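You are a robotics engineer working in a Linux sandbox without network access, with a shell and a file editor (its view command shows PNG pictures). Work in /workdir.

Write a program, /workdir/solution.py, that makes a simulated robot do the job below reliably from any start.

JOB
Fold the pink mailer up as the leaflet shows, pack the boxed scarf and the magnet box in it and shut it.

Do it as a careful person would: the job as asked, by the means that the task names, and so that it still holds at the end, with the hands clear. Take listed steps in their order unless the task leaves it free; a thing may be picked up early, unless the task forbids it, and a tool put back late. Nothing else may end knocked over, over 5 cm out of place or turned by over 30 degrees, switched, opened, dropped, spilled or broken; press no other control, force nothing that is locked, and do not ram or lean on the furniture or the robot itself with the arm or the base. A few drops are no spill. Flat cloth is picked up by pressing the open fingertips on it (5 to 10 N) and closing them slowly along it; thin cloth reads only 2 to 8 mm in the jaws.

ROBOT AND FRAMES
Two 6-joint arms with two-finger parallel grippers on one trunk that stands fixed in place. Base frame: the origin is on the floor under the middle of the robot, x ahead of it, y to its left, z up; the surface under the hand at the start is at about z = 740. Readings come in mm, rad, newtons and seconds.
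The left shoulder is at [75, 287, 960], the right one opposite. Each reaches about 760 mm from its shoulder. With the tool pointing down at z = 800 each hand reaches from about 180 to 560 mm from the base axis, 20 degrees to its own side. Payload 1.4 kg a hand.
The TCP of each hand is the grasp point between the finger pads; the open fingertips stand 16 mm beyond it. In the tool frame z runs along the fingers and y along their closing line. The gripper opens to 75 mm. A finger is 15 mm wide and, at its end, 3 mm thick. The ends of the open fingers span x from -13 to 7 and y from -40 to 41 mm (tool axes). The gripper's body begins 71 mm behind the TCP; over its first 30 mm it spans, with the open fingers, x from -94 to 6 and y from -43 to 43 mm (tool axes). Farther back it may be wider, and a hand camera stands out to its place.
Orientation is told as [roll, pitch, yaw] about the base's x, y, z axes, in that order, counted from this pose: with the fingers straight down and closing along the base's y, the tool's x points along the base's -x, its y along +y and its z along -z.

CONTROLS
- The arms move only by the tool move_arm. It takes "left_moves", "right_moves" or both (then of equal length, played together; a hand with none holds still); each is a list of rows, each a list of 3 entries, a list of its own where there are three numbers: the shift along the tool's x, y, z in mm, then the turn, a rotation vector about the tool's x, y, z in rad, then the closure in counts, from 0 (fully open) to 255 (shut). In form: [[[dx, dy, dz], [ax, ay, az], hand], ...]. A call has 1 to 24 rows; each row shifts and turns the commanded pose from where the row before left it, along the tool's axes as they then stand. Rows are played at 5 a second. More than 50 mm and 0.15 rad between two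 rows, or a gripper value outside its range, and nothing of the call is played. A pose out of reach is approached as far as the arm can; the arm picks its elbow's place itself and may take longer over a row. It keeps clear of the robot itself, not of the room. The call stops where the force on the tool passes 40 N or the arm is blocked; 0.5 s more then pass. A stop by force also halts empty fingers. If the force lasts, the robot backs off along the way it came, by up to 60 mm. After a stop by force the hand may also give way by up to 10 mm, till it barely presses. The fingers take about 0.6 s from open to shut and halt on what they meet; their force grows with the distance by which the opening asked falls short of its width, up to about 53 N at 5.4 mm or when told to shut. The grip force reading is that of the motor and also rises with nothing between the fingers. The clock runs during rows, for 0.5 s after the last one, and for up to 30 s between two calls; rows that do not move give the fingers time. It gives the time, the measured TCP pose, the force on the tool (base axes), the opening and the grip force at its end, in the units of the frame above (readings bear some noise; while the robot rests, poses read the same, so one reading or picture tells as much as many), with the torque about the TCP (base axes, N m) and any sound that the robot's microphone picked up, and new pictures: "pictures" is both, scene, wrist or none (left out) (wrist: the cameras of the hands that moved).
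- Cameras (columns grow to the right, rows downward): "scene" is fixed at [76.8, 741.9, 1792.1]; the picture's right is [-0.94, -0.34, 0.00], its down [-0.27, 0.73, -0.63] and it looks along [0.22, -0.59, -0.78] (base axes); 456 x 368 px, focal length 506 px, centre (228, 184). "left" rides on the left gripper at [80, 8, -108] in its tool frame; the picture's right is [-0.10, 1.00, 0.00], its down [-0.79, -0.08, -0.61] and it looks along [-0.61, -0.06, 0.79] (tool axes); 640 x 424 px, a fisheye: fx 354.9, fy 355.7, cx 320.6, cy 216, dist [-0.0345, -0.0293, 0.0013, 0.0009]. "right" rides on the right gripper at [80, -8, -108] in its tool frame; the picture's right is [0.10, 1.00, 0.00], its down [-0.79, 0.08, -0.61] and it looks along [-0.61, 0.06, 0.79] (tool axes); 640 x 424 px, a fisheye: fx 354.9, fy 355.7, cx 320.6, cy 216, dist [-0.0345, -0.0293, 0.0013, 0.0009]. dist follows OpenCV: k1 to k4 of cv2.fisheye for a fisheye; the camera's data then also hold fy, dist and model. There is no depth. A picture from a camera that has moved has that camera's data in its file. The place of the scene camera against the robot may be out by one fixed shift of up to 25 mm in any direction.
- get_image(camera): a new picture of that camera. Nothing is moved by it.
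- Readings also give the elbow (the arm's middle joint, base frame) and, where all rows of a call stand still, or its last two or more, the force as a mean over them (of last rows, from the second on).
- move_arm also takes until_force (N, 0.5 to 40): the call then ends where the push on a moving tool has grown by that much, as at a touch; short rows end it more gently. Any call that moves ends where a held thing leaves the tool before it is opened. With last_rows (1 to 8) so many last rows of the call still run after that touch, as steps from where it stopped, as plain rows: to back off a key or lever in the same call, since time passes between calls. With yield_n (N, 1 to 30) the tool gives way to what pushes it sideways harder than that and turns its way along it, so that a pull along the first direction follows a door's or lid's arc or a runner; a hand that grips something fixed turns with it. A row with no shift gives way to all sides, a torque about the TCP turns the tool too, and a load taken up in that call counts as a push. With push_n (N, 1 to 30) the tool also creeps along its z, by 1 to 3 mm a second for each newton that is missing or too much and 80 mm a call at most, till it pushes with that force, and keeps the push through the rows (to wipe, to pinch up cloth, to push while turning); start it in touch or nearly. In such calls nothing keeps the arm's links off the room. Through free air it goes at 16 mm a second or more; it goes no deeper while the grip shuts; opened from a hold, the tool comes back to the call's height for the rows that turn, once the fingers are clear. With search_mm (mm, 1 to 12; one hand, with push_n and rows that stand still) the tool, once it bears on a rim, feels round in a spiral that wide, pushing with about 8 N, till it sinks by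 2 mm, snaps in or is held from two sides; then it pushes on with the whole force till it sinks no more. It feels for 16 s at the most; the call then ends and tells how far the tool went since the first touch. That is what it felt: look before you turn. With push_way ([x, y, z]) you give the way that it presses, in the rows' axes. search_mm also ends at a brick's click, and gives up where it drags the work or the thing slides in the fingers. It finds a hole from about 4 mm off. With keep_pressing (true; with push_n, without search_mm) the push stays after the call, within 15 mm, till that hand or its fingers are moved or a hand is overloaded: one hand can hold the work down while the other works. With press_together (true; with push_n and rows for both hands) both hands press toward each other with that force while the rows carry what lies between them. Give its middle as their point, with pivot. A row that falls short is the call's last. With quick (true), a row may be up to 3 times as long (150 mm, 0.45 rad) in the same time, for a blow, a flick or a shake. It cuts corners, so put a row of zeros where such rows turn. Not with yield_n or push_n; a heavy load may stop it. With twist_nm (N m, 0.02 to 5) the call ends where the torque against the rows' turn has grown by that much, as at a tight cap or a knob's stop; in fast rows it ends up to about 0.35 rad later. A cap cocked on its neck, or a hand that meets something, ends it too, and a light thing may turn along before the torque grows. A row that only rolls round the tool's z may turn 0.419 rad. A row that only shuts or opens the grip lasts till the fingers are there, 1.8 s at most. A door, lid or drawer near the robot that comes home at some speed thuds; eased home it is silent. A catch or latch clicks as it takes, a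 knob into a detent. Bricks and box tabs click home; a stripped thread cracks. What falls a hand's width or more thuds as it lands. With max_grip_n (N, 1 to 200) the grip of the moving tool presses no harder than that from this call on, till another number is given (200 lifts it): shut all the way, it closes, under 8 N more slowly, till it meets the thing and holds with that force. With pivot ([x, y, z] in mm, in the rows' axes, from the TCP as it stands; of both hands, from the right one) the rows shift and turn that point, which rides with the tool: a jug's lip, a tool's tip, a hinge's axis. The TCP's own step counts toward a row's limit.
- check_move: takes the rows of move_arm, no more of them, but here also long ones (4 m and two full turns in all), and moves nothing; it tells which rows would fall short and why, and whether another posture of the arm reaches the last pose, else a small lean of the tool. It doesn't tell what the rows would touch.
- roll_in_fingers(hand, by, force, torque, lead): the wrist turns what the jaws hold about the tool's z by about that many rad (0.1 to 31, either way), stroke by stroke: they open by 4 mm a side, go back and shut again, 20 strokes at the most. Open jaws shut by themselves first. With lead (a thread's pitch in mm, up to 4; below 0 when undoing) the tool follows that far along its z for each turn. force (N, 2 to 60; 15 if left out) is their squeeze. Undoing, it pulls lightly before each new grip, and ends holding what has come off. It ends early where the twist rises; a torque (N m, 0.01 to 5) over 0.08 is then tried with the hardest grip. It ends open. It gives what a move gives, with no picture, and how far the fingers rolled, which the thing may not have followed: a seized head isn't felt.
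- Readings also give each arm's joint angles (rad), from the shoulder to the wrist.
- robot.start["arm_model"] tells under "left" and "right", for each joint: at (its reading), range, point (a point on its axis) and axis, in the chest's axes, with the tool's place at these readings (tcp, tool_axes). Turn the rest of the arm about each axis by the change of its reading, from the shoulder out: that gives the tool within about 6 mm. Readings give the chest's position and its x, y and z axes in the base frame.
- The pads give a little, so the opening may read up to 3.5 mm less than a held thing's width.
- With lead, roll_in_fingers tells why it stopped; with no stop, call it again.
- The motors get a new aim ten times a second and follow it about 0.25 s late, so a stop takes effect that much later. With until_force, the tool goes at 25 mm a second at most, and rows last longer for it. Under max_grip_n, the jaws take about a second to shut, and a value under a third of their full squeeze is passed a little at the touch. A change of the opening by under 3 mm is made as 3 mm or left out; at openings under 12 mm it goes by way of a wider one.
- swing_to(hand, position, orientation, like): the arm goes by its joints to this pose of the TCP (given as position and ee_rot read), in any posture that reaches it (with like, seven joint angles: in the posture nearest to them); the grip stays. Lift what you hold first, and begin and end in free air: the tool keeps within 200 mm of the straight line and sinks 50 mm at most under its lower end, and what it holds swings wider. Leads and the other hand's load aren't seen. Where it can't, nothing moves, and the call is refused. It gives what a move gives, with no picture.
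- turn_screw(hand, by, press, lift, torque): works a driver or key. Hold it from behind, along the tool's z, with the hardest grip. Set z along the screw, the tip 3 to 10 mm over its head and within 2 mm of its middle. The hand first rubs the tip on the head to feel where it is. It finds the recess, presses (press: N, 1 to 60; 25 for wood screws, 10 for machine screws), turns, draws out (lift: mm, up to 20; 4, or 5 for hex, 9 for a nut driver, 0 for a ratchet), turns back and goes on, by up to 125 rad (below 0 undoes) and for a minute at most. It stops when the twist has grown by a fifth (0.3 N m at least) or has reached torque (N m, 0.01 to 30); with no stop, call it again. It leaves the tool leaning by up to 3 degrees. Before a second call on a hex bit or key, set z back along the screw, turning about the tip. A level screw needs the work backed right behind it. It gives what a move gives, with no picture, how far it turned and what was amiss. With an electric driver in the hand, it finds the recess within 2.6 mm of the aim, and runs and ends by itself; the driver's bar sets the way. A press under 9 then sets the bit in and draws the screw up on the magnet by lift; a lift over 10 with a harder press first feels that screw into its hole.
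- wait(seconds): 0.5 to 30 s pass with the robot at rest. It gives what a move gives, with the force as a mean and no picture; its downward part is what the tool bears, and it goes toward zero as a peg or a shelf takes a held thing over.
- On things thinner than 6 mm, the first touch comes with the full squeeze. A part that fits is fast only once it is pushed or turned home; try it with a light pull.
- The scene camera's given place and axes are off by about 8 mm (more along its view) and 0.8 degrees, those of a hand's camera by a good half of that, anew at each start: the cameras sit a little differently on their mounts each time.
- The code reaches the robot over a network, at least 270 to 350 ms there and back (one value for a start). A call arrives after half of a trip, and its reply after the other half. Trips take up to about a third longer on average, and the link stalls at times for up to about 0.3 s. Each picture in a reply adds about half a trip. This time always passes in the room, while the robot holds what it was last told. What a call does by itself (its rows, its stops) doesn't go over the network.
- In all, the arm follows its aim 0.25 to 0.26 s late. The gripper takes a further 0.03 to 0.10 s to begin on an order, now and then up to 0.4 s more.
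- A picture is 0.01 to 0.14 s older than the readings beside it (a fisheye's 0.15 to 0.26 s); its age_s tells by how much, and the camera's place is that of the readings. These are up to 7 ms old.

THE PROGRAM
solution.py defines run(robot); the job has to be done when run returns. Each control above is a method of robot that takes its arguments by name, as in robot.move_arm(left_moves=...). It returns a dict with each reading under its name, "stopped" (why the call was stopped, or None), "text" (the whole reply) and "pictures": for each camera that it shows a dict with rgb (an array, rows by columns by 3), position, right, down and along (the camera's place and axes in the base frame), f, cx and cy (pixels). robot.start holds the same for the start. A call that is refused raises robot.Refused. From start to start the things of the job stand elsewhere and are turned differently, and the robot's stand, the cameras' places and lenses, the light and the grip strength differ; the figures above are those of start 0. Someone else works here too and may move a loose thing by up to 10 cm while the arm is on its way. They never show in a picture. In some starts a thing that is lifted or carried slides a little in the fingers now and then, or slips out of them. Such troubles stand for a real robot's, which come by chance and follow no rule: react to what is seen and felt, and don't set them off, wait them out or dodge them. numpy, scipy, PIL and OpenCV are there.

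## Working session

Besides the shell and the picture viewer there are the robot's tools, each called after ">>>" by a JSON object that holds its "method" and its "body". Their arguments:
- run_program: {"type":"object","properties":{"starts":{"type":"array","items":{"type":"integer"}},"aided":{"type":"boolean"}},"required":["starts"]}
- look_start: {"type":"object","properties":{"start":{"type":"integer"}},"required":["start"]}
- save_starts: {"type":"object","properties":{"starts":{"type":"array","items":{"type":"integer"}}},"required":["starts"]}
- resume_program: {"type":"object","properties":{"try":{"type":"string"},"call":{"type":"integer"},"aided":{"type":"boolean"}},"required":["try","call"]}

Start 0 reads:
clock: 0.0
left_position: [262.1, 75.4, 1007.9]
left_ee_rot: [-0.01, 0.0, -0.009]
left_contact_force: [-1.8, 0.2, -1.2]
left_wrist_torque: [0.03, 0.0, 0.02]
left_opening: 75.0
left_grip_force: 0.0
left_joint angles: [0.737, 0.236, 0.0, 1.45, 1.449, 1.564, 0.728]
left_elbow: [120.1, 245.0, 1216.9]
right_position: [285.2, -173.7, 1007.1]
right_ee_rot: [0.009, -0.002, 0.008]
right_contact_force: [0.3, -0.5, -0.1]
right_wrist_torque: [0.0, -0.06, -0.01]
right_opening: 75.0
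right_grip_force: 0.0
right_joint angles: [0.435, 0.096, 0.0, 1.616, 1.424, 1.564, 0.428]
right_elbow: [101.1, -281.1, 1222.9]
chest position: [0.1, 0.1, 960.1]
chest axes: [[1.0, 0.0004, 0.0], [-0.0004, 1.0, 0.0], [0.0, 0.0, 1.0]]
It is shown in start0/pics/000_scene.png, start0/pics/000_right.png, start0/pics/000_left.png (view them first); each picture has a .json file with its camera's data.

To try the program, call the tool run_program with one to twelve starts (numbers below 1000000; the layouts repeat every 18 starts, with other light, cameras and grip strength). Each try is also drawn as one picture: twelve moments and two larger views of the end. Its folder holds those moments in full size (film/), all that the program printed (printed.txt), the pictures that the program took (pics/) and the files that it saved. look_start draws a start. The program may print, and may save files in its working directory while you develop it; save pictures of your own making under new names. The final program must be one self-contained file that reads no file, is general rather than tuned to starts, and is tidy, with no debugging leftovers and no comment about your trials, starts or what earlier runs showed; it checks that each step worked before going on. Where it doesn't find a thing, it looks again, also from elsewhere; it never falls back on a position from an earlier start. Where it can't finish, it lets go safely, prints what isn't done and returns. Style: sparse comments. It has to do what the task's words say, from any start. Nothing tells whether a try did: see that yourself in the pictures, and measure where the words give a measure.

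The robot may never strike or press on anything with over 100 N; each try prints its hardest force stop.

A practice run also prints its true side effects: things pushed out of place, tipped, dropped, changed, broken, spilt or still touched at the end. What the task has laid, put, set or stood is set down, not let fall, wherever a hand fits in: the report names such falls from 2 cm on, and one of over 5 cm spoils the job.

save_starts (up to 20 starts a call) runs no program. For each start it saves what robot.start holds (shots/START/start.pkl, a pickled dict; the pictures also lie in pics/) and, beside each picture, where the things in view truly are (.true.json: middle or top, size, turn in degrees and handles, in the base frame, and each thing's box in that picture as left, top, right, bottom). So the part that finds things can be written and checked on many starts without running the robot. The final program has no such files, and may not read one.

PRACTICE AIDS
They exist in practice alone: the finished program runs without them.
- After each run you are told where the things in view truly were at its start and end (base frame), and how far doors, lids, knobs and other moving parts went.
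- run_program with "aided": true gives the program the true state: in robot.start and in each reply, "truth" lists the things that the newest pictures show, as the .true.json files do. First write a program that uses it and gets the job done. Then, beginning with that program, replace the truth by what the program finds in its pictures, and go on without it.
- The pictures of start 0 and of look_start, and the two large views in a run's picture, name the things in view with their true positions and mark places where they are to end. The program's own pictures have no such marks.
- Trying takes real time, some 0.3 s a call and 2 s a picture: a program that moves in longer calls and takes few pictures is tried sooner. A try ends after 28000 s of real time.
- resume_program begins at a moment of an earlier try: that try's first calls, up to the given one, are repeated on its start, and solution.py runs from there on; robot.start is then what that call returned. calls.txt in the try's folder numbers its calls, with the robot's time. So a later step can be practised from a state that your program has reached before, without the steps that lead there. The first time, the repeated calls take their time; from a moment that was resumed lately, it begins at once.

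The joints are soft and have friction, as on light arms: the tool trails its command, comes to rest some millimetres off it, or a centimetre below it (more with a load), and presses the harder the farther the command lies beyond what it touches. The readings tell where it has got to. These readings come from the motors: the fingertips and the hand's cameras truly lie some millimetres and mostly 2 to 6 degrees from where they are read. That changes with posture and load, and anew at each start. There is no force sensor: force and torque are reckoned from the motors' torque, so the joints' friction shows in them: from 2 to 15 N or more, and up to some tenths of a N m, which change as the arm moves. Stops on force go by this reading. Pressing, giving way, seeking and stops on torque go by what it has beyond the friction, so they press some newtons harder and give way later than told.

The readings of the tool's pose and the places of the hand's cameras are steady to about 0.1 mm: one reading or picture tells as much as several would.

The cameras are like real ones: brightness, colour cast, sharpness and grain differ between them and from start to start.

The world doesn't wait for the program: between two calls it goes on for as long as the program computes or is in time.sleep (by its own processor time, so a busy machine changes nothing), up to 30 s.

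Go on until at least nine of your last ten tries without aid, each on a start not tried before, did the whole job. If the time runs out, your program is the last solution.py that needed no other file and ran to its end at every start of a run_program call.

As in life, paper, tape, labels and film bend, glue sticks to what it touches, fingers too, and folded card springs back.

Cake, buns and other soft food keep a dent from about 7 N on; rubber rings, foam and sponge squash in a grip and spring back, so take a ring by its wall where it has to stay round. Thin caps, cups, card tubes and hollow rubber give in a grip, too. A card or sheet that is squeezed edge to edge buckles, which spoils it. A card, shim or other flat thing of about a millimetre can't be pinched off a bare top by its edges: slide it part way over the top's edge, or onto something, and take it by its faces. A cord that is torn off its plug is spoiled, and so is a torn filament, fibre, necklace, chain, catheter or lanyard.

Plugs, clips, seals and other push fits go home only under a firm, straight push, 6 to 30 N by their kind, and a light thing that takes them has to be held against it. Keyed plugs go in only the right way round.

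```bash
cd /workdir; ls -laR . | head -50; cat start0/pics/*.json; nproc; free -g; python3 -V
```

```text
.:
total 16
drwxr-xr-x  4 agent agent 4096 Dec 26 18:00 .
drwxr-xr-x 22 root  root  4096 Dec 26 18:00 ..
drwxr-xr-x  2 agent agent 4096 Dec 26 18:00 pics
drwxr-xr-x  3 agent agent 4096 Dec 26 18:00 start0

./pics:
total 8
drwxr-xr-x 2 agent agent 4096 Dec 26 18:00 .
drwxr-xr-x 4 agent agent 4096 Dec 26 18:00 ..

./start0:
total 12
drwxr-xr-x 3 agent agent 4096 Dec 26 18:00 .
drwxr-xr-x 4 agent agent 4096 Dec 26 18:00 ..
drwxr-xr-x 2 agent agent 4096 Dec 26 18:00 pics

./start0/pics:
total 1084
drwxr-xr-x 2 agent agent   4096 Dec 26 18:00 .
drwxr-xr-x 3 agent agent   4096 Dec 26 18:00 ..
-rw-r--r-- 1 agent agent    274 Jan  1  1970 000_left.json
-rw-r--r-- 1 agent agent 393495 Jan  1  1970 000_left.png
-rw-r--r-- 1 agent agent    271 Jan  1  1970 000_right.json
-rw-r--r-- 1 agent agent 411618 Jan  1  1970 000_right.png
-rw-r--r-- 1 agent agent    194 Jan  1  1970 000_scene.json
-rw-r--r-- 1 agent agent 276844 Jan  1  1970 000_scene.png
{"position": [182.9, 85.5, 1114.6], "right": [0.1065, 0.9943, -0.0095], "down": [0.7866, -0.0783, 0.6124], "along": [0.6082, -0.0727, -0.7904], "f": 354.9, "cx": 320.6, "cy": 216.0, "fy": 355.7, "dist": [-0.0345, -0.0293, 0.0013, 0.0009], "model": "fisheye", "age_s": 0.199}{"position": [205.6, -183.0, 1115.2], "right": [-0.1057, 0.9943, 0.0087], "down": [0.7861, 0.0782, 0.613], "along": [0.6089, 0.0716, -0.79], "f": 354.9, "cx": 320.6, "cy": 216.0, "fy": 355.7, "dist": [-0.0345, -0.0293, 0.0013, 0.0009], "model": "fisheye", "age_s": 0.215}{"position": [76.8, 741.9, 1792.1], "right": [-0.9387, -0.3448, 0.0], "down": [-0.268, 0.7294, -0.6294], "along": [0.217, -0.5908, -0.7771], "f": 505.5, "cx": 228.0, "cy": 184.0, "age_s": 0.108}2
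               total        used        free      shared  buff/cache   available
Mem:               3           0           3           0           0           3
Swap:              0           0           0
Python 3.13.15
```

View /workdir/start0/pics/000_scene.png

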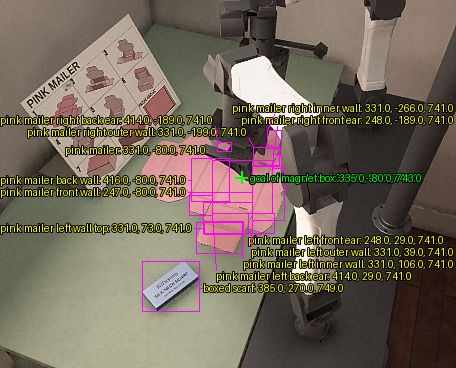

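View /workdir/start0/pics/000_right.png

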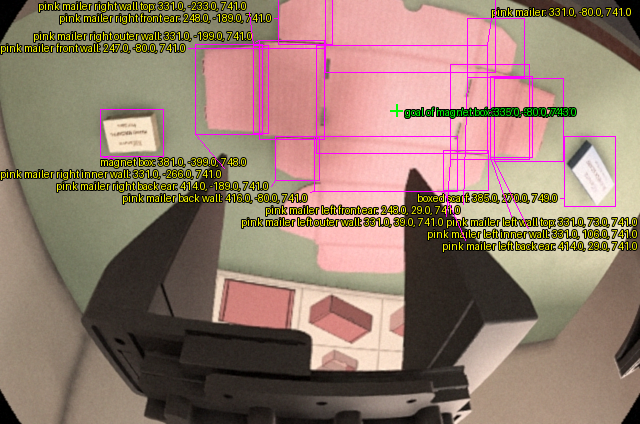

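View /workdir/start0/pics/000_left.png

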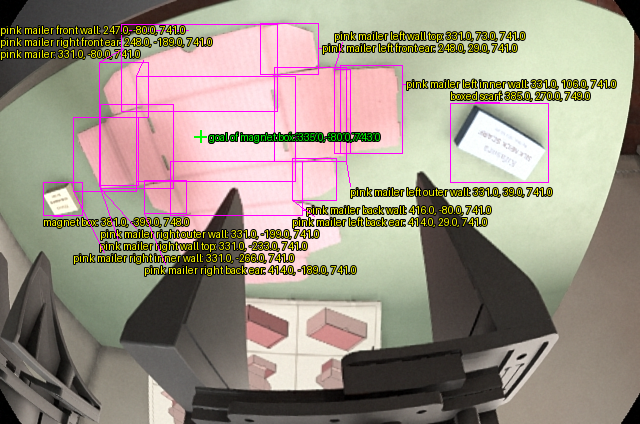

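>>> {"method": "save_starts", "body": {"starts": [0,1,2,3,4,5,6,7,8,9,10,11,12,13,14,15,16,17]}}

```text
shots/0: start.pkl, pics/000_scene.true.json, pics/000_right.true.json, pics/000_left.true.json
shots/1: start.pkl, pics/000_scene.true.json, pics/000_right.true.json, pics/000_left.true.json
shots/2: start.pkl, pics/000_scene.true.json, pics/000_right.true.json, pics/000_left.true.json
shots/3: start.pkl, pics/000_scene.true.json, pics/000_right.true.json, pics/000_left.true.json
shots/4: start.pkl, pics/000_scene.true.json, pics/000_right.true.json, pics/000_left.true.json
shots/5: start.pkl, pics/000_scene.true.json, pics/000_right.true.json, pics/000_left.true.json
shots/6: start.pkl, pics/000_scene.true.json, pics/000_right.true.json, pics/000_left.true.json
shots/7: start.pkl, pics/000_scene.true.json, pics/000_right.true.json, pics/000_left.true.json
shots/8: start.pkl, pics/000_scene.true.json, pics/000_right.true.json, pics/000_left.true.json
shots/9: start.pkl, pics/000_scene.true.json, pics/000_right.true.json, pics/000_left.true.json
shots/10: start.pkl, pics/000_scene.true.json, pics/000_right.true.json, pics/000_left.true.json
shots/11: start.pkl, pics/000_scene.true.json, pics/000_right.true.json, pics/000_left.true.json
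shots/12: start.pkl, pics/000_scene.true.json, pics/000_right.true.json, pics/000_left.true.json
shots/13: start.pkl, pics/000_scene.true.json, pics/000_right.true.json, pics/000_left.true.json
shots/14: start.pkl, pics/000_scene.true.json, pics/000_right.true.json, pics/000_left.true.json
shots/15: start.pkl, pics/000_scene.true.json, pics/000_right.true.json, pics/000_left.true.json
shots/16: start.pkl, pics/000_scene.true.json, pics/000_right.true.json, pics/000_left.true.json
shots/17: start.pkl, pics/000_scene.true.json, pics/000_right.true.json, pics/000_left.true.json
```

```bash
cd /workdir; ls -R shots/0; for f in shots/0/pics/*.true.json; do echo $f; cat $f; echo; done; python3 -c "
import pickle,pprint
d=pickle.load(open('shots/0/start.pkl','rb'))
for k,v in d.items():
    if k=='pictures':
        for c,p in v.items(): print(c,{a:(b if a!='rgb' else b.shape) for a,b in p.items()})
    else: print(k, ':', v)
"; pip list 2>/dev/null
```

```text
shots/0:
pics
start.pkl

shots/0/pics:
000_left.json
000_left.png
000_left.true.json
000_right.json
000_right.png
000_right.true.json
000_scene.json
000_scene.png
000_scene.true.json
shots/0/pics/000_left.true.json
{"time_s": 0.0, "things": [{"name": "pink mailer", "centre": [331.0, -80.0, 741.0], "size": [176.0, 108.0, 3.0], "yaw": -90.0, "tilt": 0, "foot_top_z": [740.0, 743.0], "box": [136, 76, 295, 181]}, {"name": "boxed scarf", "centre": [385.0, 270.0, 749.0], "size": [120.0, 54.0, 18.0], "yaw": -118.0, "tilt": 0, "foot_top_z": [740.0, 758.0], "box": [450, 103, 548, 182]}, {"name": "pink mailer inside", "top": [335.0, -80.0, 743.0], "size": [132.0, 81.0], "yaw": -90.0}, {"name": "magnet box", "centre": [381.0, -399.0, 748.0], "size": [72.0, 46.0, 16.0], "yaw": -89.0, "tilt": 0, "foot_top_z": [740.0, 756.0], "box":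 [43, 182, 82, 215]}, {"name": "pink mailer right front ear", "centre": [248.0, -189.0, 741.0], "handles": [[252.0, -207.0, 741.0]], "moves": "turns", "axis": [-1.0, 0.0, 0.0], "pivot": [246.0, -165.0, 741.0], "now": -0.0, "shut_open": [90.0, 0.0], "box": [99, 62, 148, 117]}, {"name": "pink mailer left front ear", "centre": [248.0, 29.0, 741.0], "handles": [[252.0, 47.0, 741.0]], "moves": "turns", "axis": [1.0, 0.0, 0.0], "pivot": [246.0, 5.0, 741.0], "now": -0.0, "shut_open": [90.0, 0.0], "box": [260, 23, 318, 74]}, {"name": "pink mailer right outer wall", "centre": [331.0, -199.0, 741.0], "moves": "turns", "axis": [-1.0, 0.0, 0.0], "pivot": [331.0, -168.0, 741.0], "now": -0.0, "shut_open": [90.0, 0.0], "box": [100, 104, 173, 188]}, {"name": "pink mailer right wall top", "centre": [331.0, -233.0, 741.0], "moves": "turns", "axis": [-1.0, 0.0, 0.0], "pivot": [331.0, -229.0, 741.0], "now": 0.0, "shut_open": [90.0, 0.0], "box": [99, 117, 138, 185]}, {"name": "pink mailer left wall top", "centre": [331.0, 73.0, 741.0], "moves": "turns", "axis": [1.0, 0.0, 0.0], "pivot": [331.0, 69.0, 741.0], "now": 0.0, "shut_open": [90.0, 0.0], "box": [334, 69, 350, 153]}, {"name": "pink mailer left outer wall", "centre": [331.0, 39.0, 741.0], "moves": "turns", "axis": [1.0, 0.0, 0.0], "pivot": [331.0, 8.0, 741.0], "now": -0.0, "shut_open": [90.0, 0.0], "box": [274, 67, 346, 161]}, {"name": "pink mailer left inner wall", "centre": [331.0, 106.0, 741.0], "handles": [[331.0, 129.0, 741.0]], "moves": "turns", "axis": [1.0, 0.0, 0.0], "pivot": [331.0, 76.0, 741.0], "now": 0.0, "shut_open": [90.0, 0.0], "box": [340, 65, 402, 153]}, {"name": "pink mailer front wall", "centre": [247.0, -80.0, 741.0], "moves": "turns", "axis": [0.0, 1.0, 0.0], "pivot": [277.0, -80.0, 741.0], "now": 0.0, "shut_open":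 [90.0, 0.0], "box": [121, 24, 277, 111]}, {"name": "pink mailer right inner wall", "centre": [331.0, -266.0, 741.0], "handles": [[331.0, -288.0, 741.0]], "moves": "turns", "axis": [-1.0, 0.0, 0.0], "pivot": [331.0, -236.0, 741.0], "now": 0.0, "shut_open": [90.0, 0.0], "box": [73, 117, 136, 191]}, {"name": "pink mailer right back ear", "centre": [414.0, -189.0, 741.0], "handles": [[410.0, -207.0, 741.0]], "moves": "turns", "axis": [-1.0, 0.0, 0.0], "pivot": [416.0, -165.0, 741.0], "now": 0.0, "shut_open": [90.0, 0.0], "box": [144, 180, 186, 213]}, {"name": "pink mailer back wall", "centre": [416.0, -80.0, 741.0], "moves": "turns", "axis": [0.0, -1.0, 0.0], "pivot": [385.0, -80.0, 741.0], "now": -0.0, "shut_open": [90.0, 0.0], "box": [170, 161, 302, 215]}, {"name": "pink mailer left back ear", "centre": [414.0, 29.0, 741.0], "handles": [[410.0, 47.0, 741.0]], "moves": "turns", "axis": [1.0, 0.0, 0.0], "pivot": [416.0, 5.0, 741.0], "now": 0.0, "shut_open": [90.0, 0.0], "box": [292, 158, 336, 200]}]}
shots/0/pics/000_right.true.json
{"time_s": 0.0, "things": [{"name": "pink mailer", "centre": [331.0, -80.0, 741.0], "size": [176.0, 108.0, 3.0], "yaw": -90.0, "tilt": 0, "foot_top_z": [740.0, 743.0], "box": [316, 45, 487, 153]}, {"name": "boxed scarf", "centre": [385.0, 270.0, 749.0], "size": [120.0, 54.0, 18.0], "yaw": -118.0, "tilt": 0, "foot_top_z": [740.0, 758.0], "box": [564, 136, 615, 206]}, {"name": "pink mailer inside", "top": [335.0, -80.0, 743.0], "size": [132.0, 81.0], "yaw": -90.0}, {"name": "magnet box", "centre": [381.0, -399.0, 748.0], "size": [72.0, 46.0, 16.0], "yaw": -89.0, "tilt": 0, "foot_top_z": [740.0, 756.0], "box": [100, 109, 163, 156]}, {"name": "pink mailer right front ear", "centre": [248.0, -189.0, 741.0], "handles": [[252.0, -207.0, 741.0]], "moves":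 "turns", "axis": [-1.0, 0.0, 0.0], "pivot": [246.0, -165.0, 741.0], "now": -0.0, "shut_open": [90.0, 0.0], "box": [278, -7, 332, 44]}, {"name": "pink mailer left front ear", "centre": [248.0, 29.0, 741.0], "handles": [[252.0, 47.0, 741.0]], "moves": "turns", "axis": [1.0, 0.0, 0.0], "pivot": [246.0, 5.0, 741.0], "now": -0.0, "shut_open": [90.0, 0.0], "box": [467, 18, 524, 77]}, {"name": "pink mailer right outer wall", "centre": [331.0, -199.0, 741.0], "moves": "turns", "axis": [-1.0, 0.0, 0.0], "pivot": [331.0, -168.0, 741.0], "now": -0.0, "shut_open": [90.0, 0.0], "box": [259, 40, 324, 139]}, {"name": "pink mailer right wall top", "centre": [331.0, -233.0, 741.0], "moves": "turns", "axis": [-1.0, 0.0, 0.0], "pivot": [331.0, -229.0, 741.0], "now": 0.0, "shut_open": [90.0, 0.0], "box": [253, 45, 268, 133]}, {"name": "pink mailer left wall top", "centre": [331.0, 73.0, 741.0], "moves": "turns", "axis": [1.0, 0.0, 0.0], "pivot": [331.0, 69.0, 741.0], "now": 0.0, "shut_open": [90.0, 0.0], "box": [490, 76, 532, 157]}, {"name": "pink mailer left outer wall", "centre": [331.0, 39.0, 741.0], "moves": "turns", "axis": [1.0, 0.0, 0.0], "pivot": [331.0, 8.0, 741.0], "now": -0.0, "shut_open": [90.0, 0.0], "box": [450, 64, 529, 159]}, {"name": "pink mailer left inner wall", "centre": [331.0, 106.0, 741.0], "handles": [[331.0, 129.0, 741.0]], "moves": "turns", "axis": [1.0, 0.0, 0.0], "pivot": [331.0, 76.0, 741.0], "now": 0.0, "shut_open": [90.0, 0.0], "box": [494, 78, 563, 161]}, {"name": "pink mailer front wall", "centre": [247.0, -80.0, 741.0], "moves": "turns", "axis": [0.0, 1.0, 0.0], "pivot": [277.0, -80.0, 741.0], "now": 0.0, "shut_open": [90.0, 0.0], "box": [325, -9, 495, 72]}, {"name": "pink mailer right inner wall", "centre": [331.0, -266.0, 741.0], "handles": [[331.0, -288.0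, 741.0]], "moves": "turns", "axis": [-1.0, 0.0, 0.0], "pivot": [331.0, -236.0, 741.0], "now": 0.0, "shut_open": [90.0, 0.0], "box": [195, 44, 262, 134]}, {"name": "pink mailer right back ear", "centre": [414.0, -189.0, 741.0], "handles": [[410.0, -207.0, 741.0]], "moves": "turns", "axis": [-1.0, 0.0, 0.0], "pivot": [416.0, -165.0, 741.0], "now": 0.0, "shut_open": [90.0, 0.0], "box": [275, 136, 319, 180]}, {"name": "pink mailer back wall", "centre": [416.0, -80.0, 741.0], "moves": "turns", "axis": [0.0, -1.0, 0.0], "pivot": [385.0, -80.0, 741.0], "now": -0.0, "shut_open": [90.0, 0.0], "box": [314, 136, 457, 191]}, {"name": "pink mailer left back ear", "centre": [414.0, 29.0, 741.0], "handles": [[410.0, 47.0, 741.0]], "moves": "turns", "axis": [1.0, 0.0, 0.0], "pivot": [416.0, 5.0, 741.0], "now": 0.0, "shut_open": [90.0, 0.0], "box": [443, 150, 488, 190]}]}
shots/0/pics/000_scene.true.json
{"time_s": 0.0, "things": [{"name": "pink mailer", "centre": [331.0, -80.0, 741.0], "size": [176.0, 108.0, 3.0], "yaw": -90.0, "tilt": 0, "foot_top_z": [740.0, 743.0], "box": [212, 160, 272, 213]}, {"name": "boxed scarf", "centre": [385.0, 270.0, 749.0], "size": [120.0, 54.0, 18.0], "yaw": -118.0, "tilt": 0, "foot_top_z": [740.0, 758.0], "box": [142, 261, 199, 311]}, {"name": "pink mailer inside", "top": [335.0, -80.0, 743.0], "size": [132.0, 81.0], "yaw": -90.0}, {"name": "magnet box", "centre": [381.0, -399.0, 748.0], "size": [72.0, 46.0, 16.0], "yaw": -89.0, "tilt": 0, "foot_top_z": [740.0, 756.0]}, {"name": "pink mailer right front ear", "centre": [248.0, -189.0, 741.0], "handles": [[252.0, -207.0, 741.0]], "moves": "turns", "axis": [-1.0, 0.0, 0.0], "pivot": [246.0, -165.0, 741.0], "now": -0.0, "shut_open": [90.0, 0.0], "box": [273, 154, 281, 168]}, {"name": "pink mailer left front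 ear", "centre": [248.0, 29.0, 741.0], "handles": [[252.0, 47.0, 741.0]], "moves": "turns", "axis": [1.0, 0.0, 0.0], "pivot": [246.0, 5.0, 741.0], "now": -0.0, "shut_open": [90.0, 0.0], "box": [248, 213, 274, 233]}, {"name": "pink mailer right outer wall", "centre": [331.0, -199.0, 741.0], "moves": "turns", "axis": [-1.0, 0.0, 0.0], "pivot": [331.0, -168.0, 741.0], "now": -0.0, "shut_open": [90.0, 0.0], "box": [253, 147, 279, 165]}, {"name": "pink mailer right wall top", "centre": [331.0, -233.0, 741.0], "moves": "turns", "axis": [-1.0, 0.0, 0.0], "pivot": [331.0, -229.0, 741.0], "now": 0.0, "shut_open": [90.0, 0.0]}, {"name": "pink mailer left wall top", "centre": [331.0, 73.0, 741.0], "moves": "turns", "axis": [1.0, 0.0, 0.0], "pivot": [331.0, 69.0, 741.0], "now": 0.0, "shut_open": [90.0, 0.0], "box": [204, 221, 243, 234]}, {"name": "pink mailer left outer wall", "centre": [331.0, 39.0, 741.0], "moves": "turns", "axis": [1.0, 0.0, 0.0], "pivot": [331.0, 8.0, 741.0], "now": -0.0, "shut_open": [90.0, 0.0], "box": [203, 202, 252, 233]}, {"name": "pink mailer left inner wall", "centre": [331.0, 106.0, 741.0], "handles": [[331.0, 129.0, 741.0]], "moves": "turns", "axis": [1.0, 0.0, 0.0], "pivot": [331.0, 76.0, 741.0], "now": 0.0, "shut_open": [90.0, 0.0], "box": [196, 222, 242, 253]}, {"name": "pink mailer front wall", "centre": [247.0, -80.0, 741.0], "moves": "turns", "axis": [0.0, 1.0, 0.0], "pivot": [277.0, -80.0, 741.0], "now": 0.0, "shut_open": [90.0, 0.0], "box": [252, 166, 284, 220]}, {"name": "pink mailer right inner wall", "centre": [331.0, -266.0, 741.0], "handles": [[331.0, -288.0, 741.0]], "moves": "turns", "axis": [-1.0, 0.0, 0.0], "pivot": [331.0, -236.0, 741.0], "now": 0.0, "shut_open": [90.0, 0.0], "box": [267, 130, 281, 148]}, {"name": "pink mailer right back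 ear", "centre": [414.0, -189.0, 741.0], "handles": [[410.0, -207.0, 741.0]], "moves": "turns", "axis": [-1.0, 0.0, 0.0], "pivot": [416.0, -165.0, 741.0], "now": 0.0, "shut_open": [90.0, 0.0], "box": [217, 142, 231, 151]}, {"name": "pink mailer back wall", "centre": [416.0, -80.0, 741.0], "moves": "turns", "axis": [0.0, -1.0, 0.0], "pivot": [385.0, -80.0, 741.0], "now": -0.0, "shut_open": [90.0, 0.0], "box": [191, 158, 229, 201]}, {"name": "pink mailer left back ear", "centre": [414.0, 29.0, 741.0], "handles": [[410.0, 47.0, 741.0]], "moves": "turns", "axis": [1.0, 0.0, 0.0], "pivot": [416.0, 5.0, 741.0], "now": 0.0, "shut_open": [90.0, 0.0], "box": [189, 195, 212, 215]}]}
stopped : None
text : clock: 0.0
left_position: [262.1, 75.4, 1007.9]
left_ee_rot: [-0.01, 0.0, -0.009]
left_contact_force: [-1.8, 0.2, -1.2]
left_wrist_torque: [0.03, 0.0, 0.02]
left_opening: 75.0
left_grip_force: 0.0
left_joint angles: [0.737, 0.236, 0.0, 1.45, 1.449, 1.564, 0.728]
left_elbow: [120.1, 245.0, 1216.9]
right_position: [285.2, -173.7, 1007.1]
right_ee_rot: [0.009, -0.002, 0.008]
right_contact_force: [0.3, -0.5, -0.1]
right_wrist_torque: [0.0, -0.06, -0.01]
right_opening: 75.0
right_grip_force: 0.0
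right_joint angles: [0.435, 0.096, 0.0, 1.616, 1.424, 1.564, 0.428]
right_elbow: [101.1, -281.1, 1222.9]
chest position: [0.1, 0.1, 960.1]
chest axes: [[1.0, 0.0004, 0.0], [-0.0004, 1.0, 0.0], [0.0, 0.0, 1.0]]
clock : 0.0
left_position : [262.1, 75.4, 1007.9]
left_ee_rot : [-0.01, 0.0, -0.009]
left_contact_force : [-1.8, 0.2, -1.2]
left_wrist_torque : [0.03, 0.0, 0.02]
left_opening : 75.0
left_grip_force : 0.0
left_joint angles : [0.737, 0.236, 0.0, 1.45, 1.449, 1.564, 0.728]
left_elbow : [120.1, 245.0, 1216.9]
right_position : [285.2, -173.7, 1007.1]
right_ee_rot : [0.009, -0.002, 0.008]
right_contact_force : [0.3, -0.5, -0.1]
right_wrist_torque : [0.0, -0.06, -0.01]
right_opening : 75.0
right_grip_force : 0.0
right_joint angles : [0.435, 0.096, 0.0, 1.616, 1.424, 1.564, 0.428]
right_elbow : [101.1, -281.1, 1222.9]
chest position : [0.1, 0.1, 960.1]
chest axes : [[1.0, 0.0004, 0.0], [-0.0004, 1.0, 0.0], [0.0, 0.0, 1.0]]
scene {'position': array([  76.8,  741.9, 1792.1]), 'right': array([-0.9387, -0.3448,  0.    ]), 'down': array([-0.268 ,  0.7294, -0.6294]), 'along': array([ 0.217 , -0.5908, -0.7771]), 'f': 505.5, 'cx': 228.0, 'cy': 184.0, 'age_s': 0.108, 'rgb': (368, 456, 3)}
right {'position': array([ 205.6, -183. , 1115.2]), 'right': array([-0.1057,  0.9943,  0.0087]), 'down': array([0.7861, 0.0782, 0.613 ]), 'along': array([ 0.6089,  0.0716, -0.79  ]), 'f': 354.9, 'cx': 320.6, 'cy': 216.0, 'fy': 355.7, 'dist': array([-0.0345, -0.0293,  0.0013,  0.0009]), 'model': 'fisheye', 'age_s': 0.215, 'rgb': (424, 640, 3)}
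left {'position': array([ 182.9,   85.5, 1114.6]), 'right': array([ 0.1065,  0.9943, -0.0095]), 'down': array([ 0.7866, -0.0783,  0.6124]), 'along': array([ 0.6082, -0.0727, -0.7904]), 'f': 354.9, 'cx': 320.6, 'cy': 216.0, 'fy': 355.7, 'dist': array([-0.0345, -0.0293,  0.0013,  0.0009]), 'model': 'fisheye', 'age_s': 0.199, 'rgb': (424, 640, 3)}
arm_model : {'left': {'at': [0.73705, 0.23544, 0.0, 1.45054, 1.44845, 1.56312, 0.7278], 'range': [[-2.58309, 3.01942], [-1.53589, 2.05949], [0.0, 0.0], [0.03491, 3.05433], [-1.53589, 1.53589], [0.03491, 3.10669], [-2.05949, 2.05949]], 'point': [[60.0, 300.0, -40.9], [74.8, 286.5, 0.0], [74.8, 286.5, 0.0], [120.4, 245.1, 256.7], [305.7, 77.0, 288.2], [335.4, 50.1, 214.5], [306.1, 76.2, 178.9]], 'axis': [[0.0, 0.0, -1.0], [0.6721, 0.7405, 0.0], [0.0, 0.0, 0.0], [0.6721, 0.7405, 0.0], [0.6721, 0.7405, 0.0], [0.7405, -0.672, 0.0072], [-0.0002, 0.0105, 0.9999]], 'slides': [False, False, False, False, False, False, False], 'tcp': [262.2, 75.3, 47.9], 'tool_axes': [[-1.0, 0.0092, -0.0003], [0.0092, 0.9999, -0.0105], [0.0002, -0.0105, -0.9999]]}, 'right': {'at': [0.43529, 0.09582, 0.0, 1.61687, 1.42454, 1.56399, 0.42691], 'range': [[-2.58309, 3.01942], [-1.53589, 2.05949], [0.0, 0.0], [0.03491, 3.05433], [-1.53589, 1.53589], [0.03491, 3.10669], [-2.05949, 2.05949]], 'point': [[60.0, -300.0, -40.9], [78.1, -291.5, 0.0], [78.1, -291.5, 0.0], [101.0, -280.9, 262.8], [328.6, -175.0, 287.5], [364.8, -158.3, 213.7], [329.0, -174.6, 178.2]], 'axis': [[0.0, 0.0, 1.0], [-0.4217, 0.9067, 0.0], [0.0, 0.0, 0.0], [-0.4217, 0.9067, 0.0], [-0.4217, 0.9067, 0.0], [-0.9067, -0.4217, -0.0044], [0.0011, 0.008, -1.0]], 'slides': [False, False, False, False, False, False, False], 'tcp': [285.1, -174.0, 47.2], 'tool_axes': [[-1.0, -0.0083, -0.0012], [-0.0084,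 0.9999, 0.008], [0.0011, 0.008, -1.0]]}}
```

```bash
cd /workdir; mkdir -p tmp; python3 -c "
import json,glob
for s in range(18):
    d=json.load(open(f'shots/{s}/pics/000_left.true.json'))
    out=[]
    for t in d['things']:
        if t['name'] in('pink mailer','boxed scarf','magnet box'):
            out.append((t['name'][:6],t['centre'],t['size'],t['yaw']))
        elif not t['name'].startswith('pink mailer'): out.append(t)
    print(s,out, len(d['things']))
import pickle
for s in range(18):
    d=pickle.load(open(f'shots/{s}/start.pkl','rb'))
    print(s,d['left_position'],d['right_position'],d['chest position'],d['pictures']['scene']['position'],d['pictures']['left']['f'],d['pictures']['right']['f'])
import cv2,numpy as np
ims=[cv2.imread(f'shots/{s}/pics/000_scene.png') for s in range(18)]
print([i.shape for i in ims])
for k in range(2):
    rows=[np.hstack([cv2.resize(i,(456,368)) for i in ims[k*9+r*3:k*9+r*3+3]]) for r in range(3)]
    cv2.imwrite(f'tmp/scenes{k}.png',np.vstack(rows))
"; python3 -c "
import importlib.metadata as m
print([(d.name,d.version) for d in m.distributions()])"
```

```text
0 [('pink m', [331.0, -80.0, 741.0], [176.0, 108.0, 3.0], -90.0), ('boxed ', [385.0, 270.0, 749.0], [120.0, 54.0, 18.0], -118.0), ('magnet', [381.0, -399.0, 748.0], [72.0, 46.0, 16.0], -89.0)] 16
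1 [('pink m', [431.0, 20.0, 741.0], [176.0, 108.0, 3.0], -90.0), ('boxed ', [508.0, 365.0, 749.0], [120.0, 54.0, 18.0], -76.0), ('magnet', [501.0, -305.0, 748.0], [72.0, 46.0, 16.0], -91.0)] 16
2 [('pink m', [381.0, -30.0, 741.0], [176.0, 108.0, 3.0], -90.0), ('boxed ', [441.0, 331.0, 749.0], [120.0, 54.0, 18.0], -101.0), ('magnet', [411.0, -353.0, 748.0], [72.0, 46.0, 16.0], -110.0)] 16
3 [('pink m', [431.0, 20.0, 741.0], [176.0, 108.0, 3.0], -90.0), ('boxed ', [455.0, 356.0, 749.0], [120.0, 54.0, 18.0], -77.0), ('magnet', [462.0, -308.0, 748.0], [72.0, 46.0, 16.0], -95.0)] 16
4 [('pink m', [331.0, -80.0, 741.0], [176.0, 108.0, 3.0], -90.0), ('boxed ', [388.0, 288.0, 749.0], [120.0, 54.0, 18.0], -112.0), ('magnet', [392.0, -403.0, 748.0], [72.0, 46.0, 16.0], -87.0)] 16
5 [('pink m', [431.0, -30.0, 741.0], [176.0, 108.0, 3.0], -90.0), ('boxed ', [502.0, 302.0, 749.0], [120.0, 54.0, 18.0], -113.0), ('magnet', [461.0, -352.0, 748.0], [72.0, 46.0, 16.0], -89.0)] 16
6 [('pink m', [381.0, 19.0, 741.0], [176.0, 108.0, 3.0], -90.0), ('boxed ', [438.0, 378.0, 749.0], [120.0, 54.0, 18.0], -111.0), ('magnet', [432.0, -300.0, 748.0], [72.0, 46.0, 16.0], -95.0)] 16
7 [('pink m', [381.0, -130.0, 741.0], [176.0, 108.0, 3.0], -90.0), ('boxed ', [431.0, 229.0, 749.0], [120.0, 54.0, 18.0], -64.0), ('magnet', [430.0, -450.0, 748.0], [72.0, 46.0, 16.0], -90.0)] 16
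8 [('pink m', [331.0, -80.0, 741.0], [176.0, 108.0, 3.0], -90.0), ('boxed ', [367.0, 272.0, 749.0], [120.0, 54.0, 18.0], -107.0), ('magnet', [370.0, -406.0, 748.0], [72.0, 46.0, 16.0], -70.0)] 16
9 [('pink m', [381.0, 70.0, 741.0], [176.0, 108.0, 3.0], -90.0), ('boxed ', [460.0, 415.0, 749.0], [120.0, 54.0, 18.0], -60.0), ('magnet', [408.0, -241.0, 748.0], [72.0, 46.0, 16.0], -82.0)] 16
10 [('pink m', [431.0, -130.0, 741.0], [176.0, 108.0, 3.0], -90.0), ('boxed ', [496.0, 217.0, 749.0], [120.0, 54.0, 18.0], -116.0), ('magnet', [499.0, -458.0, 748.0], [72.0, 46.0, 16.0], -87.0)] 8
11 [('pink m', [381.0, -80.0, 741.0], [176.0, 108.0, 3.0], -90.0), ('boxed ', [449.0, 257.0, 749.0], [120.0, 54.0, 18.0], -114.0), ('magnet', [415.0, -402.0, 748.0], [72.0, 46.0, 16.0], -79.0)] 16
12 [('pink m', [481.0, -30.0, 741.0], [176.0, 108.0, 3.0], -90.0), ('boxed ', [518.0, 343.0, 749.0], [120.0, 54.0, 18.0], -65.0), ('magnet', [527.0, -358.0, 748.0], [72.0, 46.0, 16.0], -98.0)] 16
13 [('pink m', [481.0, 20.0, 741.0], [176.0, 108.0, 3.0], -90.0), ('boxed ', [505.0, 341.0, 749.0], [120.0, 54.0, 18.0], -107.0), ('magnet', [543.0, -303.0, 748.0], [72.0, 46.0, 16.0], -86.0)] 7
14 [('pink m', [481.0, -30.0, 741.0], [176.0, 108.0, 3.0], -90.0), ('boxed ', [527.0, 293.0, 749.0], [120.0, 54.0, 18.0], -91.0), ('magnet', [529.0, -356.0, 748.0], [72.0, 46.0, 16.0], -80.0)] 16
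15 [('pink m', [431.0, 20.0, 741.0], [176.0, 108.0, 3.0], -90.0), ('boxed ', [498.0, 335.0, 749.0], [120.0, 54.0, 18.0], -117.0), ('magnet', [469.0, -305.0, 748.0], [72.0, 46.0, 16.0], -101.0)] 16
16 [('pink m', [481.0, -80.0, 741.0], [176.0, 108.0, 3.0], -90.0), ('boxed ', [524.0, 275.0, 749.0], [120.0, 54.0, 18.0], -91.0), ('magnet', [534.0, -398.0, 748.0], [72.0, 46.0, 16.0], -88.0)] 16
17 [('pink m', [431.0, 20.0, 741.0], [176.0, 108.0, 3.0], -90.0), ('boxed ', [457.0, 341.0, 749.0], [120.0, 54.0, 18.0], -82.0), ('magnet', [488.0, -309.0, 748.0], [72.0, 46.0, 16.0], -91.0)] 16
0 [262.1, 75.4, 1007.9] [285.2, -173.7, 1007.1] [0.1, 0.1, 960.1] [  76.8  741.9 1792.1] 354.9 354.9
1 [253.2, 473.2, 1005.9] [262.0, -85.4, 1007.1] [-0.1, 0.0, 960.0] [ 188.5  498.  1662.7] 354.9 354.9
2 [310.1, 127.3, 1007.4] [297.0, -154.1, 1007.5] [-0.0, -0.0, 959.9] [  88.2  594.6 1457. ] 354.9 354.9
3 [250.7, 468.4, 1004.7] [258.1, -95.1, 1007.3] [0.2, 0.1, 960.0] [-697.6 2163.2 2244.4] 354.9 354.9
4 [272.2, 37.7, 1007.6] [306.8, -249.2, 1007.0] [0.0, -0.1, 959.9] [  63.8  894.1 1640.1] 354.9 354.9
5 [269.1, 447.4, 1004.2] [311.0, -126.1, 1007.5] [-0.0, -0.1, 960.1] [ 219.4  -47.5 1792.7] 354.9 354.9
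6 [250.6, 476.2, 1005.2] [265.8, -68.3, 1007.4] [0.1, -0.1, 960.1] [ 217.1  -22.8 1795.5] 354.9 354.9
7 [273.2, 30.2, 1007.3] [332.6, -311.4, 1007.2] [-0.0, -0.1, 959.9] [ 154.6  546.8 1439.3] 354.9 354.9
8 [271.2, 47.8, 1007.5] [326.9, -221.8, 1007.3] [0.1, -0.0, 959.9] [ 305.6  524.6 1606.1] 354.9 354.9
9 [293.4, 163.8, 1007.3] [267.8, -57.5, 1007.6] [-0.1, -0.1, 960.0] [ 251.5  561.4 1628.9] 354.9 354.9
10 [294.4, 402.3, 1005.9] [211.9, -512.4, 1007.2] [0.1, 0.0, 959.9] [ 212.8  113.7 1847.2] 354.9 354.9
11 [268.1, 53.6, 1007.6] [323.1, -227.7, 1007.2] [-0.1, -0.0, 960.1] [ 310.6  510.9 1556.2] 354.9 354.9
12 [266.5, 452.0, 1006.3] [298.5, -149.9, 1007.6] [0.0, -0.0, 960.0] [  65.7  643.2 1960.7] 354.9 354.9
13 [252.8, 469.0, 1004.8] [267.5, -454.2, 1006.7] [-0.1, -0.1, 960.0] [ 190.   583.1 1617.4] 354.9 354.9
14 [269.9, 448.3, 1005.9] [299.9, -144.9, 1007.5] [-0.1, 0.0, 960.0] [ 405.1  611.3 1640.8] 354.9 354.9
15 [255.3, 96.3, 1007.5] [264.1, -73.8, 1007.4] [-0.2, 0.0, 960.0] [  60.9  582.4 1444.7] 354.9 354.9
16 [281.1, 430.8, 1005.7] [301.0, -149.6, 1007.8] [0.1, 0.2, 960.0] [ 233.9  578.9 1593.7] 354.9 354.9
17 [307.5, 128.9, 1007.8] [267.7, -454.5, 1005.5] [0.1, -0.0, 960.1] [  27.4 -361.6 1651.2] 354.9 354.9
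[(368, 456, 3), (368, 456, 3), (368, 456, 3), (368, 456, 3), (368, 456, 3), (368, 456, 3), (368, 456, 3), (368, 456, 3), (368, 456, 3), (368, 456, 3), (368, 456, 3), (368, 456, 3), (368, 456, 3), (368, 456, 3), (368, 456, 3), (368, 456, 3), (368, 456, 3), (368, 456, 3)]
[('opencv-python-headless', '4.12.0.88'), ('PyOpenGL', '3.1.10'), ('scipy', '1.16.1'), ('pillow', '12.3.0'), ('fsspec', '2024.12.0'), ('numpy', '2.3.5'), ('absl-py', '2.2.2'), ('glfw', '2.10.0'), ('mujoco', '3.10.0'), ('etils', '1.12.0'), ('typing_extensions', '4.15.0'), ('importlib_resources', '6.4.4'), ('zipp', '3.21.0')]
```

View /workdir/tmp/scenes0.png

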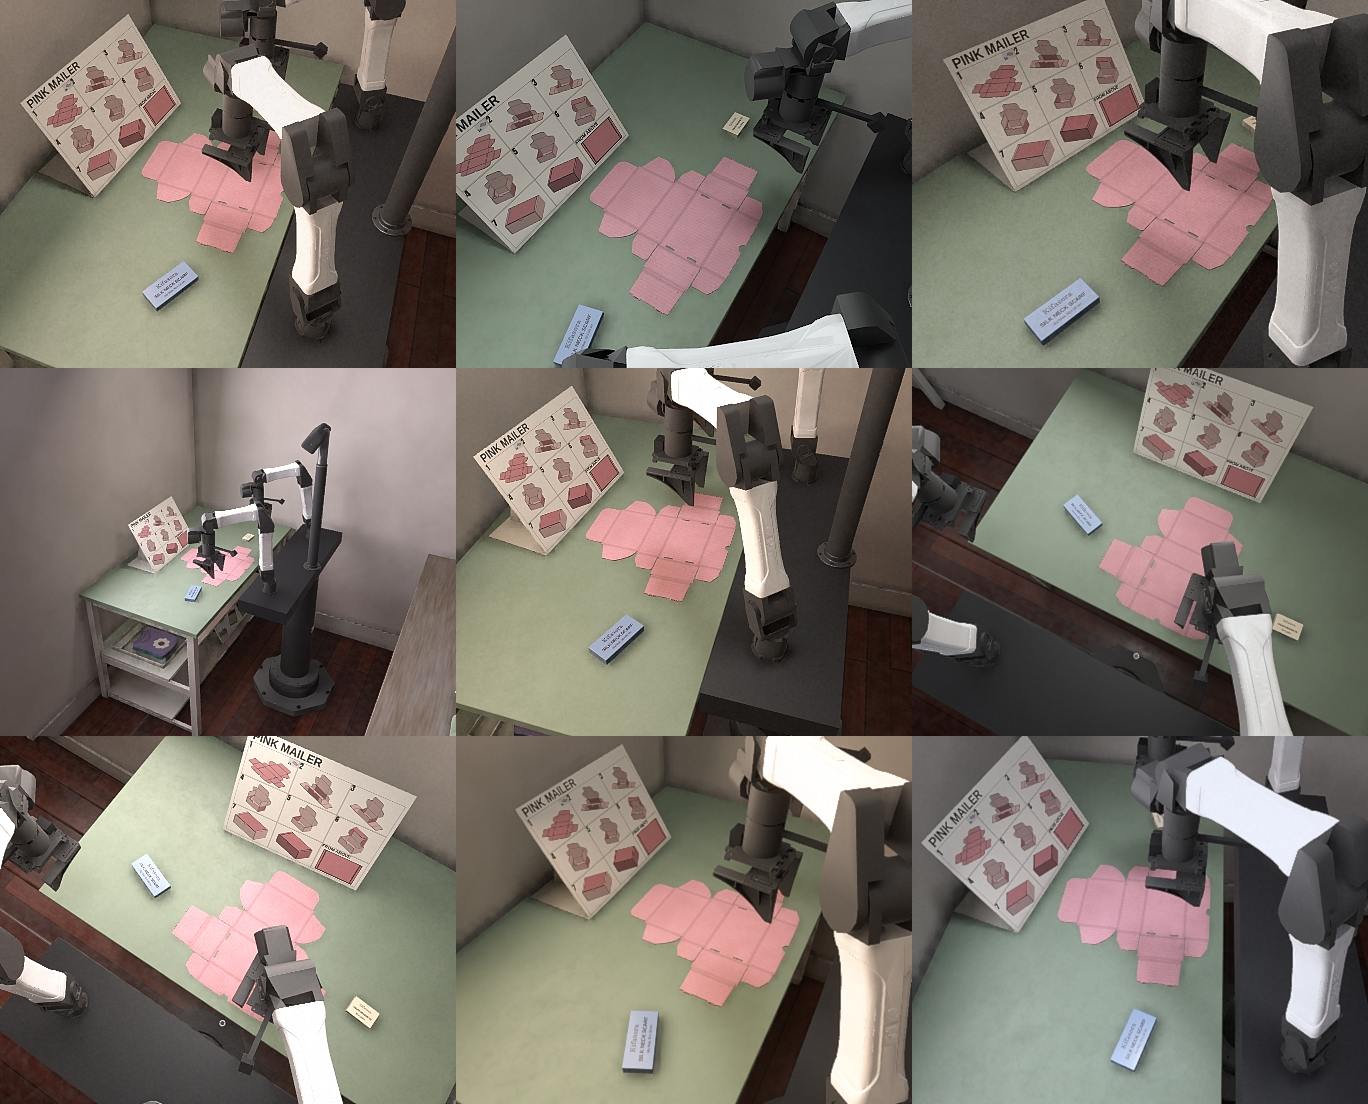

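```bash
cd /workdir; python3 -c "
import cv2,numpy as np
im=cv2.imread('shots/2/pics/000_scene.png')
cv2.imwrite('tmp/a.png',cv2.resize(im[0:200,20:280],None,fx=5,fy=5,interpolation=cv2.INTER_CUBIC))
im=cv2.imread('shots/1/pics/000_scene.png')
cv2.imwrite('tmp/b.png',cv2.resize(im[130:330,120:340],None,fx=5,fy=5,interpolation=cv2.INTER_CUBIC))
"; cat shots/1/pics/000_scene.true.json | python3 -c "
import json,sys
for t in json.load(sys.stdin)['things']: print(t)"
```

```text
{'name': 'pink mailer', 'centre': [431.0, 20.0, 741.0], 'size': [176.0, 108.0, 3.0], 'yaw': -90.0, 'tilt': 0, 'foot_top_z': [740.0, 743.0], 'box': [203, 190, 281, 268]}
{'name': 'boxed scarf', 'centre': [508.0, 365.0, 749.0], 'size': [120.0, 54.0, 18.0], 'yaw': -76.0, 'tilt': 0, 'foot_top_z': [740.0, 758.0], 'box': [97, 304, 148, 366]}
{'name': 'pink mailer inside', 'top': [435.0, 20.0, 743.0], 'size': [132.0, 81.0], 'yaw': -90.0}
{'name': 'magnet box', 'centre': [501.0, -305.0, 748.0], 'size': [72.0, 46.0, 16.0], 'yaw': -91.0, 'tilt': 0, 'foot_top_z': [740.0, 756.0], 'box': [266, 112, 294, 139]}
{'name': 'pink mailer right front ear', 'centre': [348.0, -89.0, 741.0], 'handles': [[352.0, -107.0, 741.0]], 'moves': 'turns', 'axis': [-1.0, 0.0, 0.0], 'pivot': [346.0, -65.0, 741.0], 'now': -0.0, 'shut_open': [90.0, 0.0], 'box': [282, 197, 307, 221]}
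{'name': 'pink mailer front wall', 'centre': [347.0, 20.0, 741.0], 'moves': 'turns', 'axis': [0.0, 1.0, 0.0], 'pivot': [377.0, 20.0, 741.0], 'now': 0.0, 'shut_open': [90.0, 0.0], 'box': [245, 210, 304, 280]}
{'name': 'pink mailer right outer wall', 'centre': [431.0, -99.0, 741.0], 'moves': 'turns', 'axis': [-1.0, 0.0, 0.0], 'pivot': [431.0, -68.0, 741.0], 'now': -0.0, 'shut_open': [90.0, 0.0], 'box': [242, 173, 293, 209]}
{'name': 'pink mailer right wall top', 'centre': [431.0, -133.0, 741.0], 'moves': 'turns', 'axis': [-1.0, 0.0, 0.0], 'pivot': [431.0, -129.0, 741.0], 'now': 0.0, 'shut_open': [90.0, 0.0], 'box': [255, 172, 292, 191]}
{'name': 'pink mailer right inner wall', 'centre': [431.0, -166.0, 741.0], 'handles': [[431.0, -188.0, 741.0]], 'moves': 'turns', 'axis': [-1.0, 0.0, 0.0], 'pivot': [431.0, -136.0, 741.0], 'now': 0.0, 'shut_open': [90.0, 0.0], 'box': [256, 157, 302, 189]}
{'name': 'pink mailer left front ear', 'centre': [348.0, 129.0, 741.0], 'handles': [[352.0, 147.0, 741.0]], 'moves': 'turns', 'axis': [1.0, 0.0, 0.0], 'pivot': [346.0, 105.0, 741.0], 'now': -0.0, 'shut_open': [90.0, 0.0], 'box': [236, 267, 269, 295]}
{'name': 'pink mailer right back ear', 'centre': [514.0, -88.0, 741.0], 'handles': [[510.0, -107.0, 741.0]], 'moves': 'turns', 'axis': [-1.0, 0.0, 0.0], 'pivot': [516.0, -65.0, 741.0], 'now': 0.0, 'shut_open': [90.0, 0.0], 'box': [221, 170, 249, 191]}
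{'name': 'pink mailer back wall', 'centre': [516.0, 20.0, 741.0], 'moves': 'turns', 'axis': [0.0, -1.0, 0.0], 'pivot': [485.0, 20.0, 741.0], 'now': -0.0, 'shut_open': [90.0, 0.0], 'box': [181, 181, 241, 244]}
{'name': 'pink mailer left outer wall', 'centre': [431.0, 139.0, 741.0], 'moves': 'turns', 'axis': [1.0, 0.0, 0.0], 'pivot': [431.0, 108.0, 741.0], 'now': -0.0, 'shut_open': [90.0, 0.0], 'box': [187, 246, 244, 292]}
{'name': 'pink mailer left wall top', 'centre': [431.0, 173.0, 741.0], 'moves': 'turns', 'axis': [1.0, 0.0, 0.0], 'pivot': [431.0, 169.0, 741.0], 'now': 0.0, 'shut_open': [90.0, 0.0], 'box': [187, 268, 229, 293]}
{'name': 'pink mailer left inner wall', 'centre': [431.0, 206.0, 741.0], 'handles': [[431.0, 229.0, 741.0]], 'moves': 'turns', 'axis': [1.0, 0.0, 0.0], 'pivot': [431.0, 176.0, 741.0], 'now': 0.0, 'shut_open': [90.0, 0.0], 'box': [173, 270, 227, 316]}
{'name': 'pink mailer left back ear', 'centre': [514.0, 129.0, 741.0], 'handles': [[510.0, 147.0, 741.0]], 'moves': 'turns', 'axis': [1.0, 0.0, 0.0], 'pivot': [516.0, 105.0, 741.0], 'now': 0.0, 'shut_open': [90.0, 0.0], 'box': [176, 233, 202, 260]}
```

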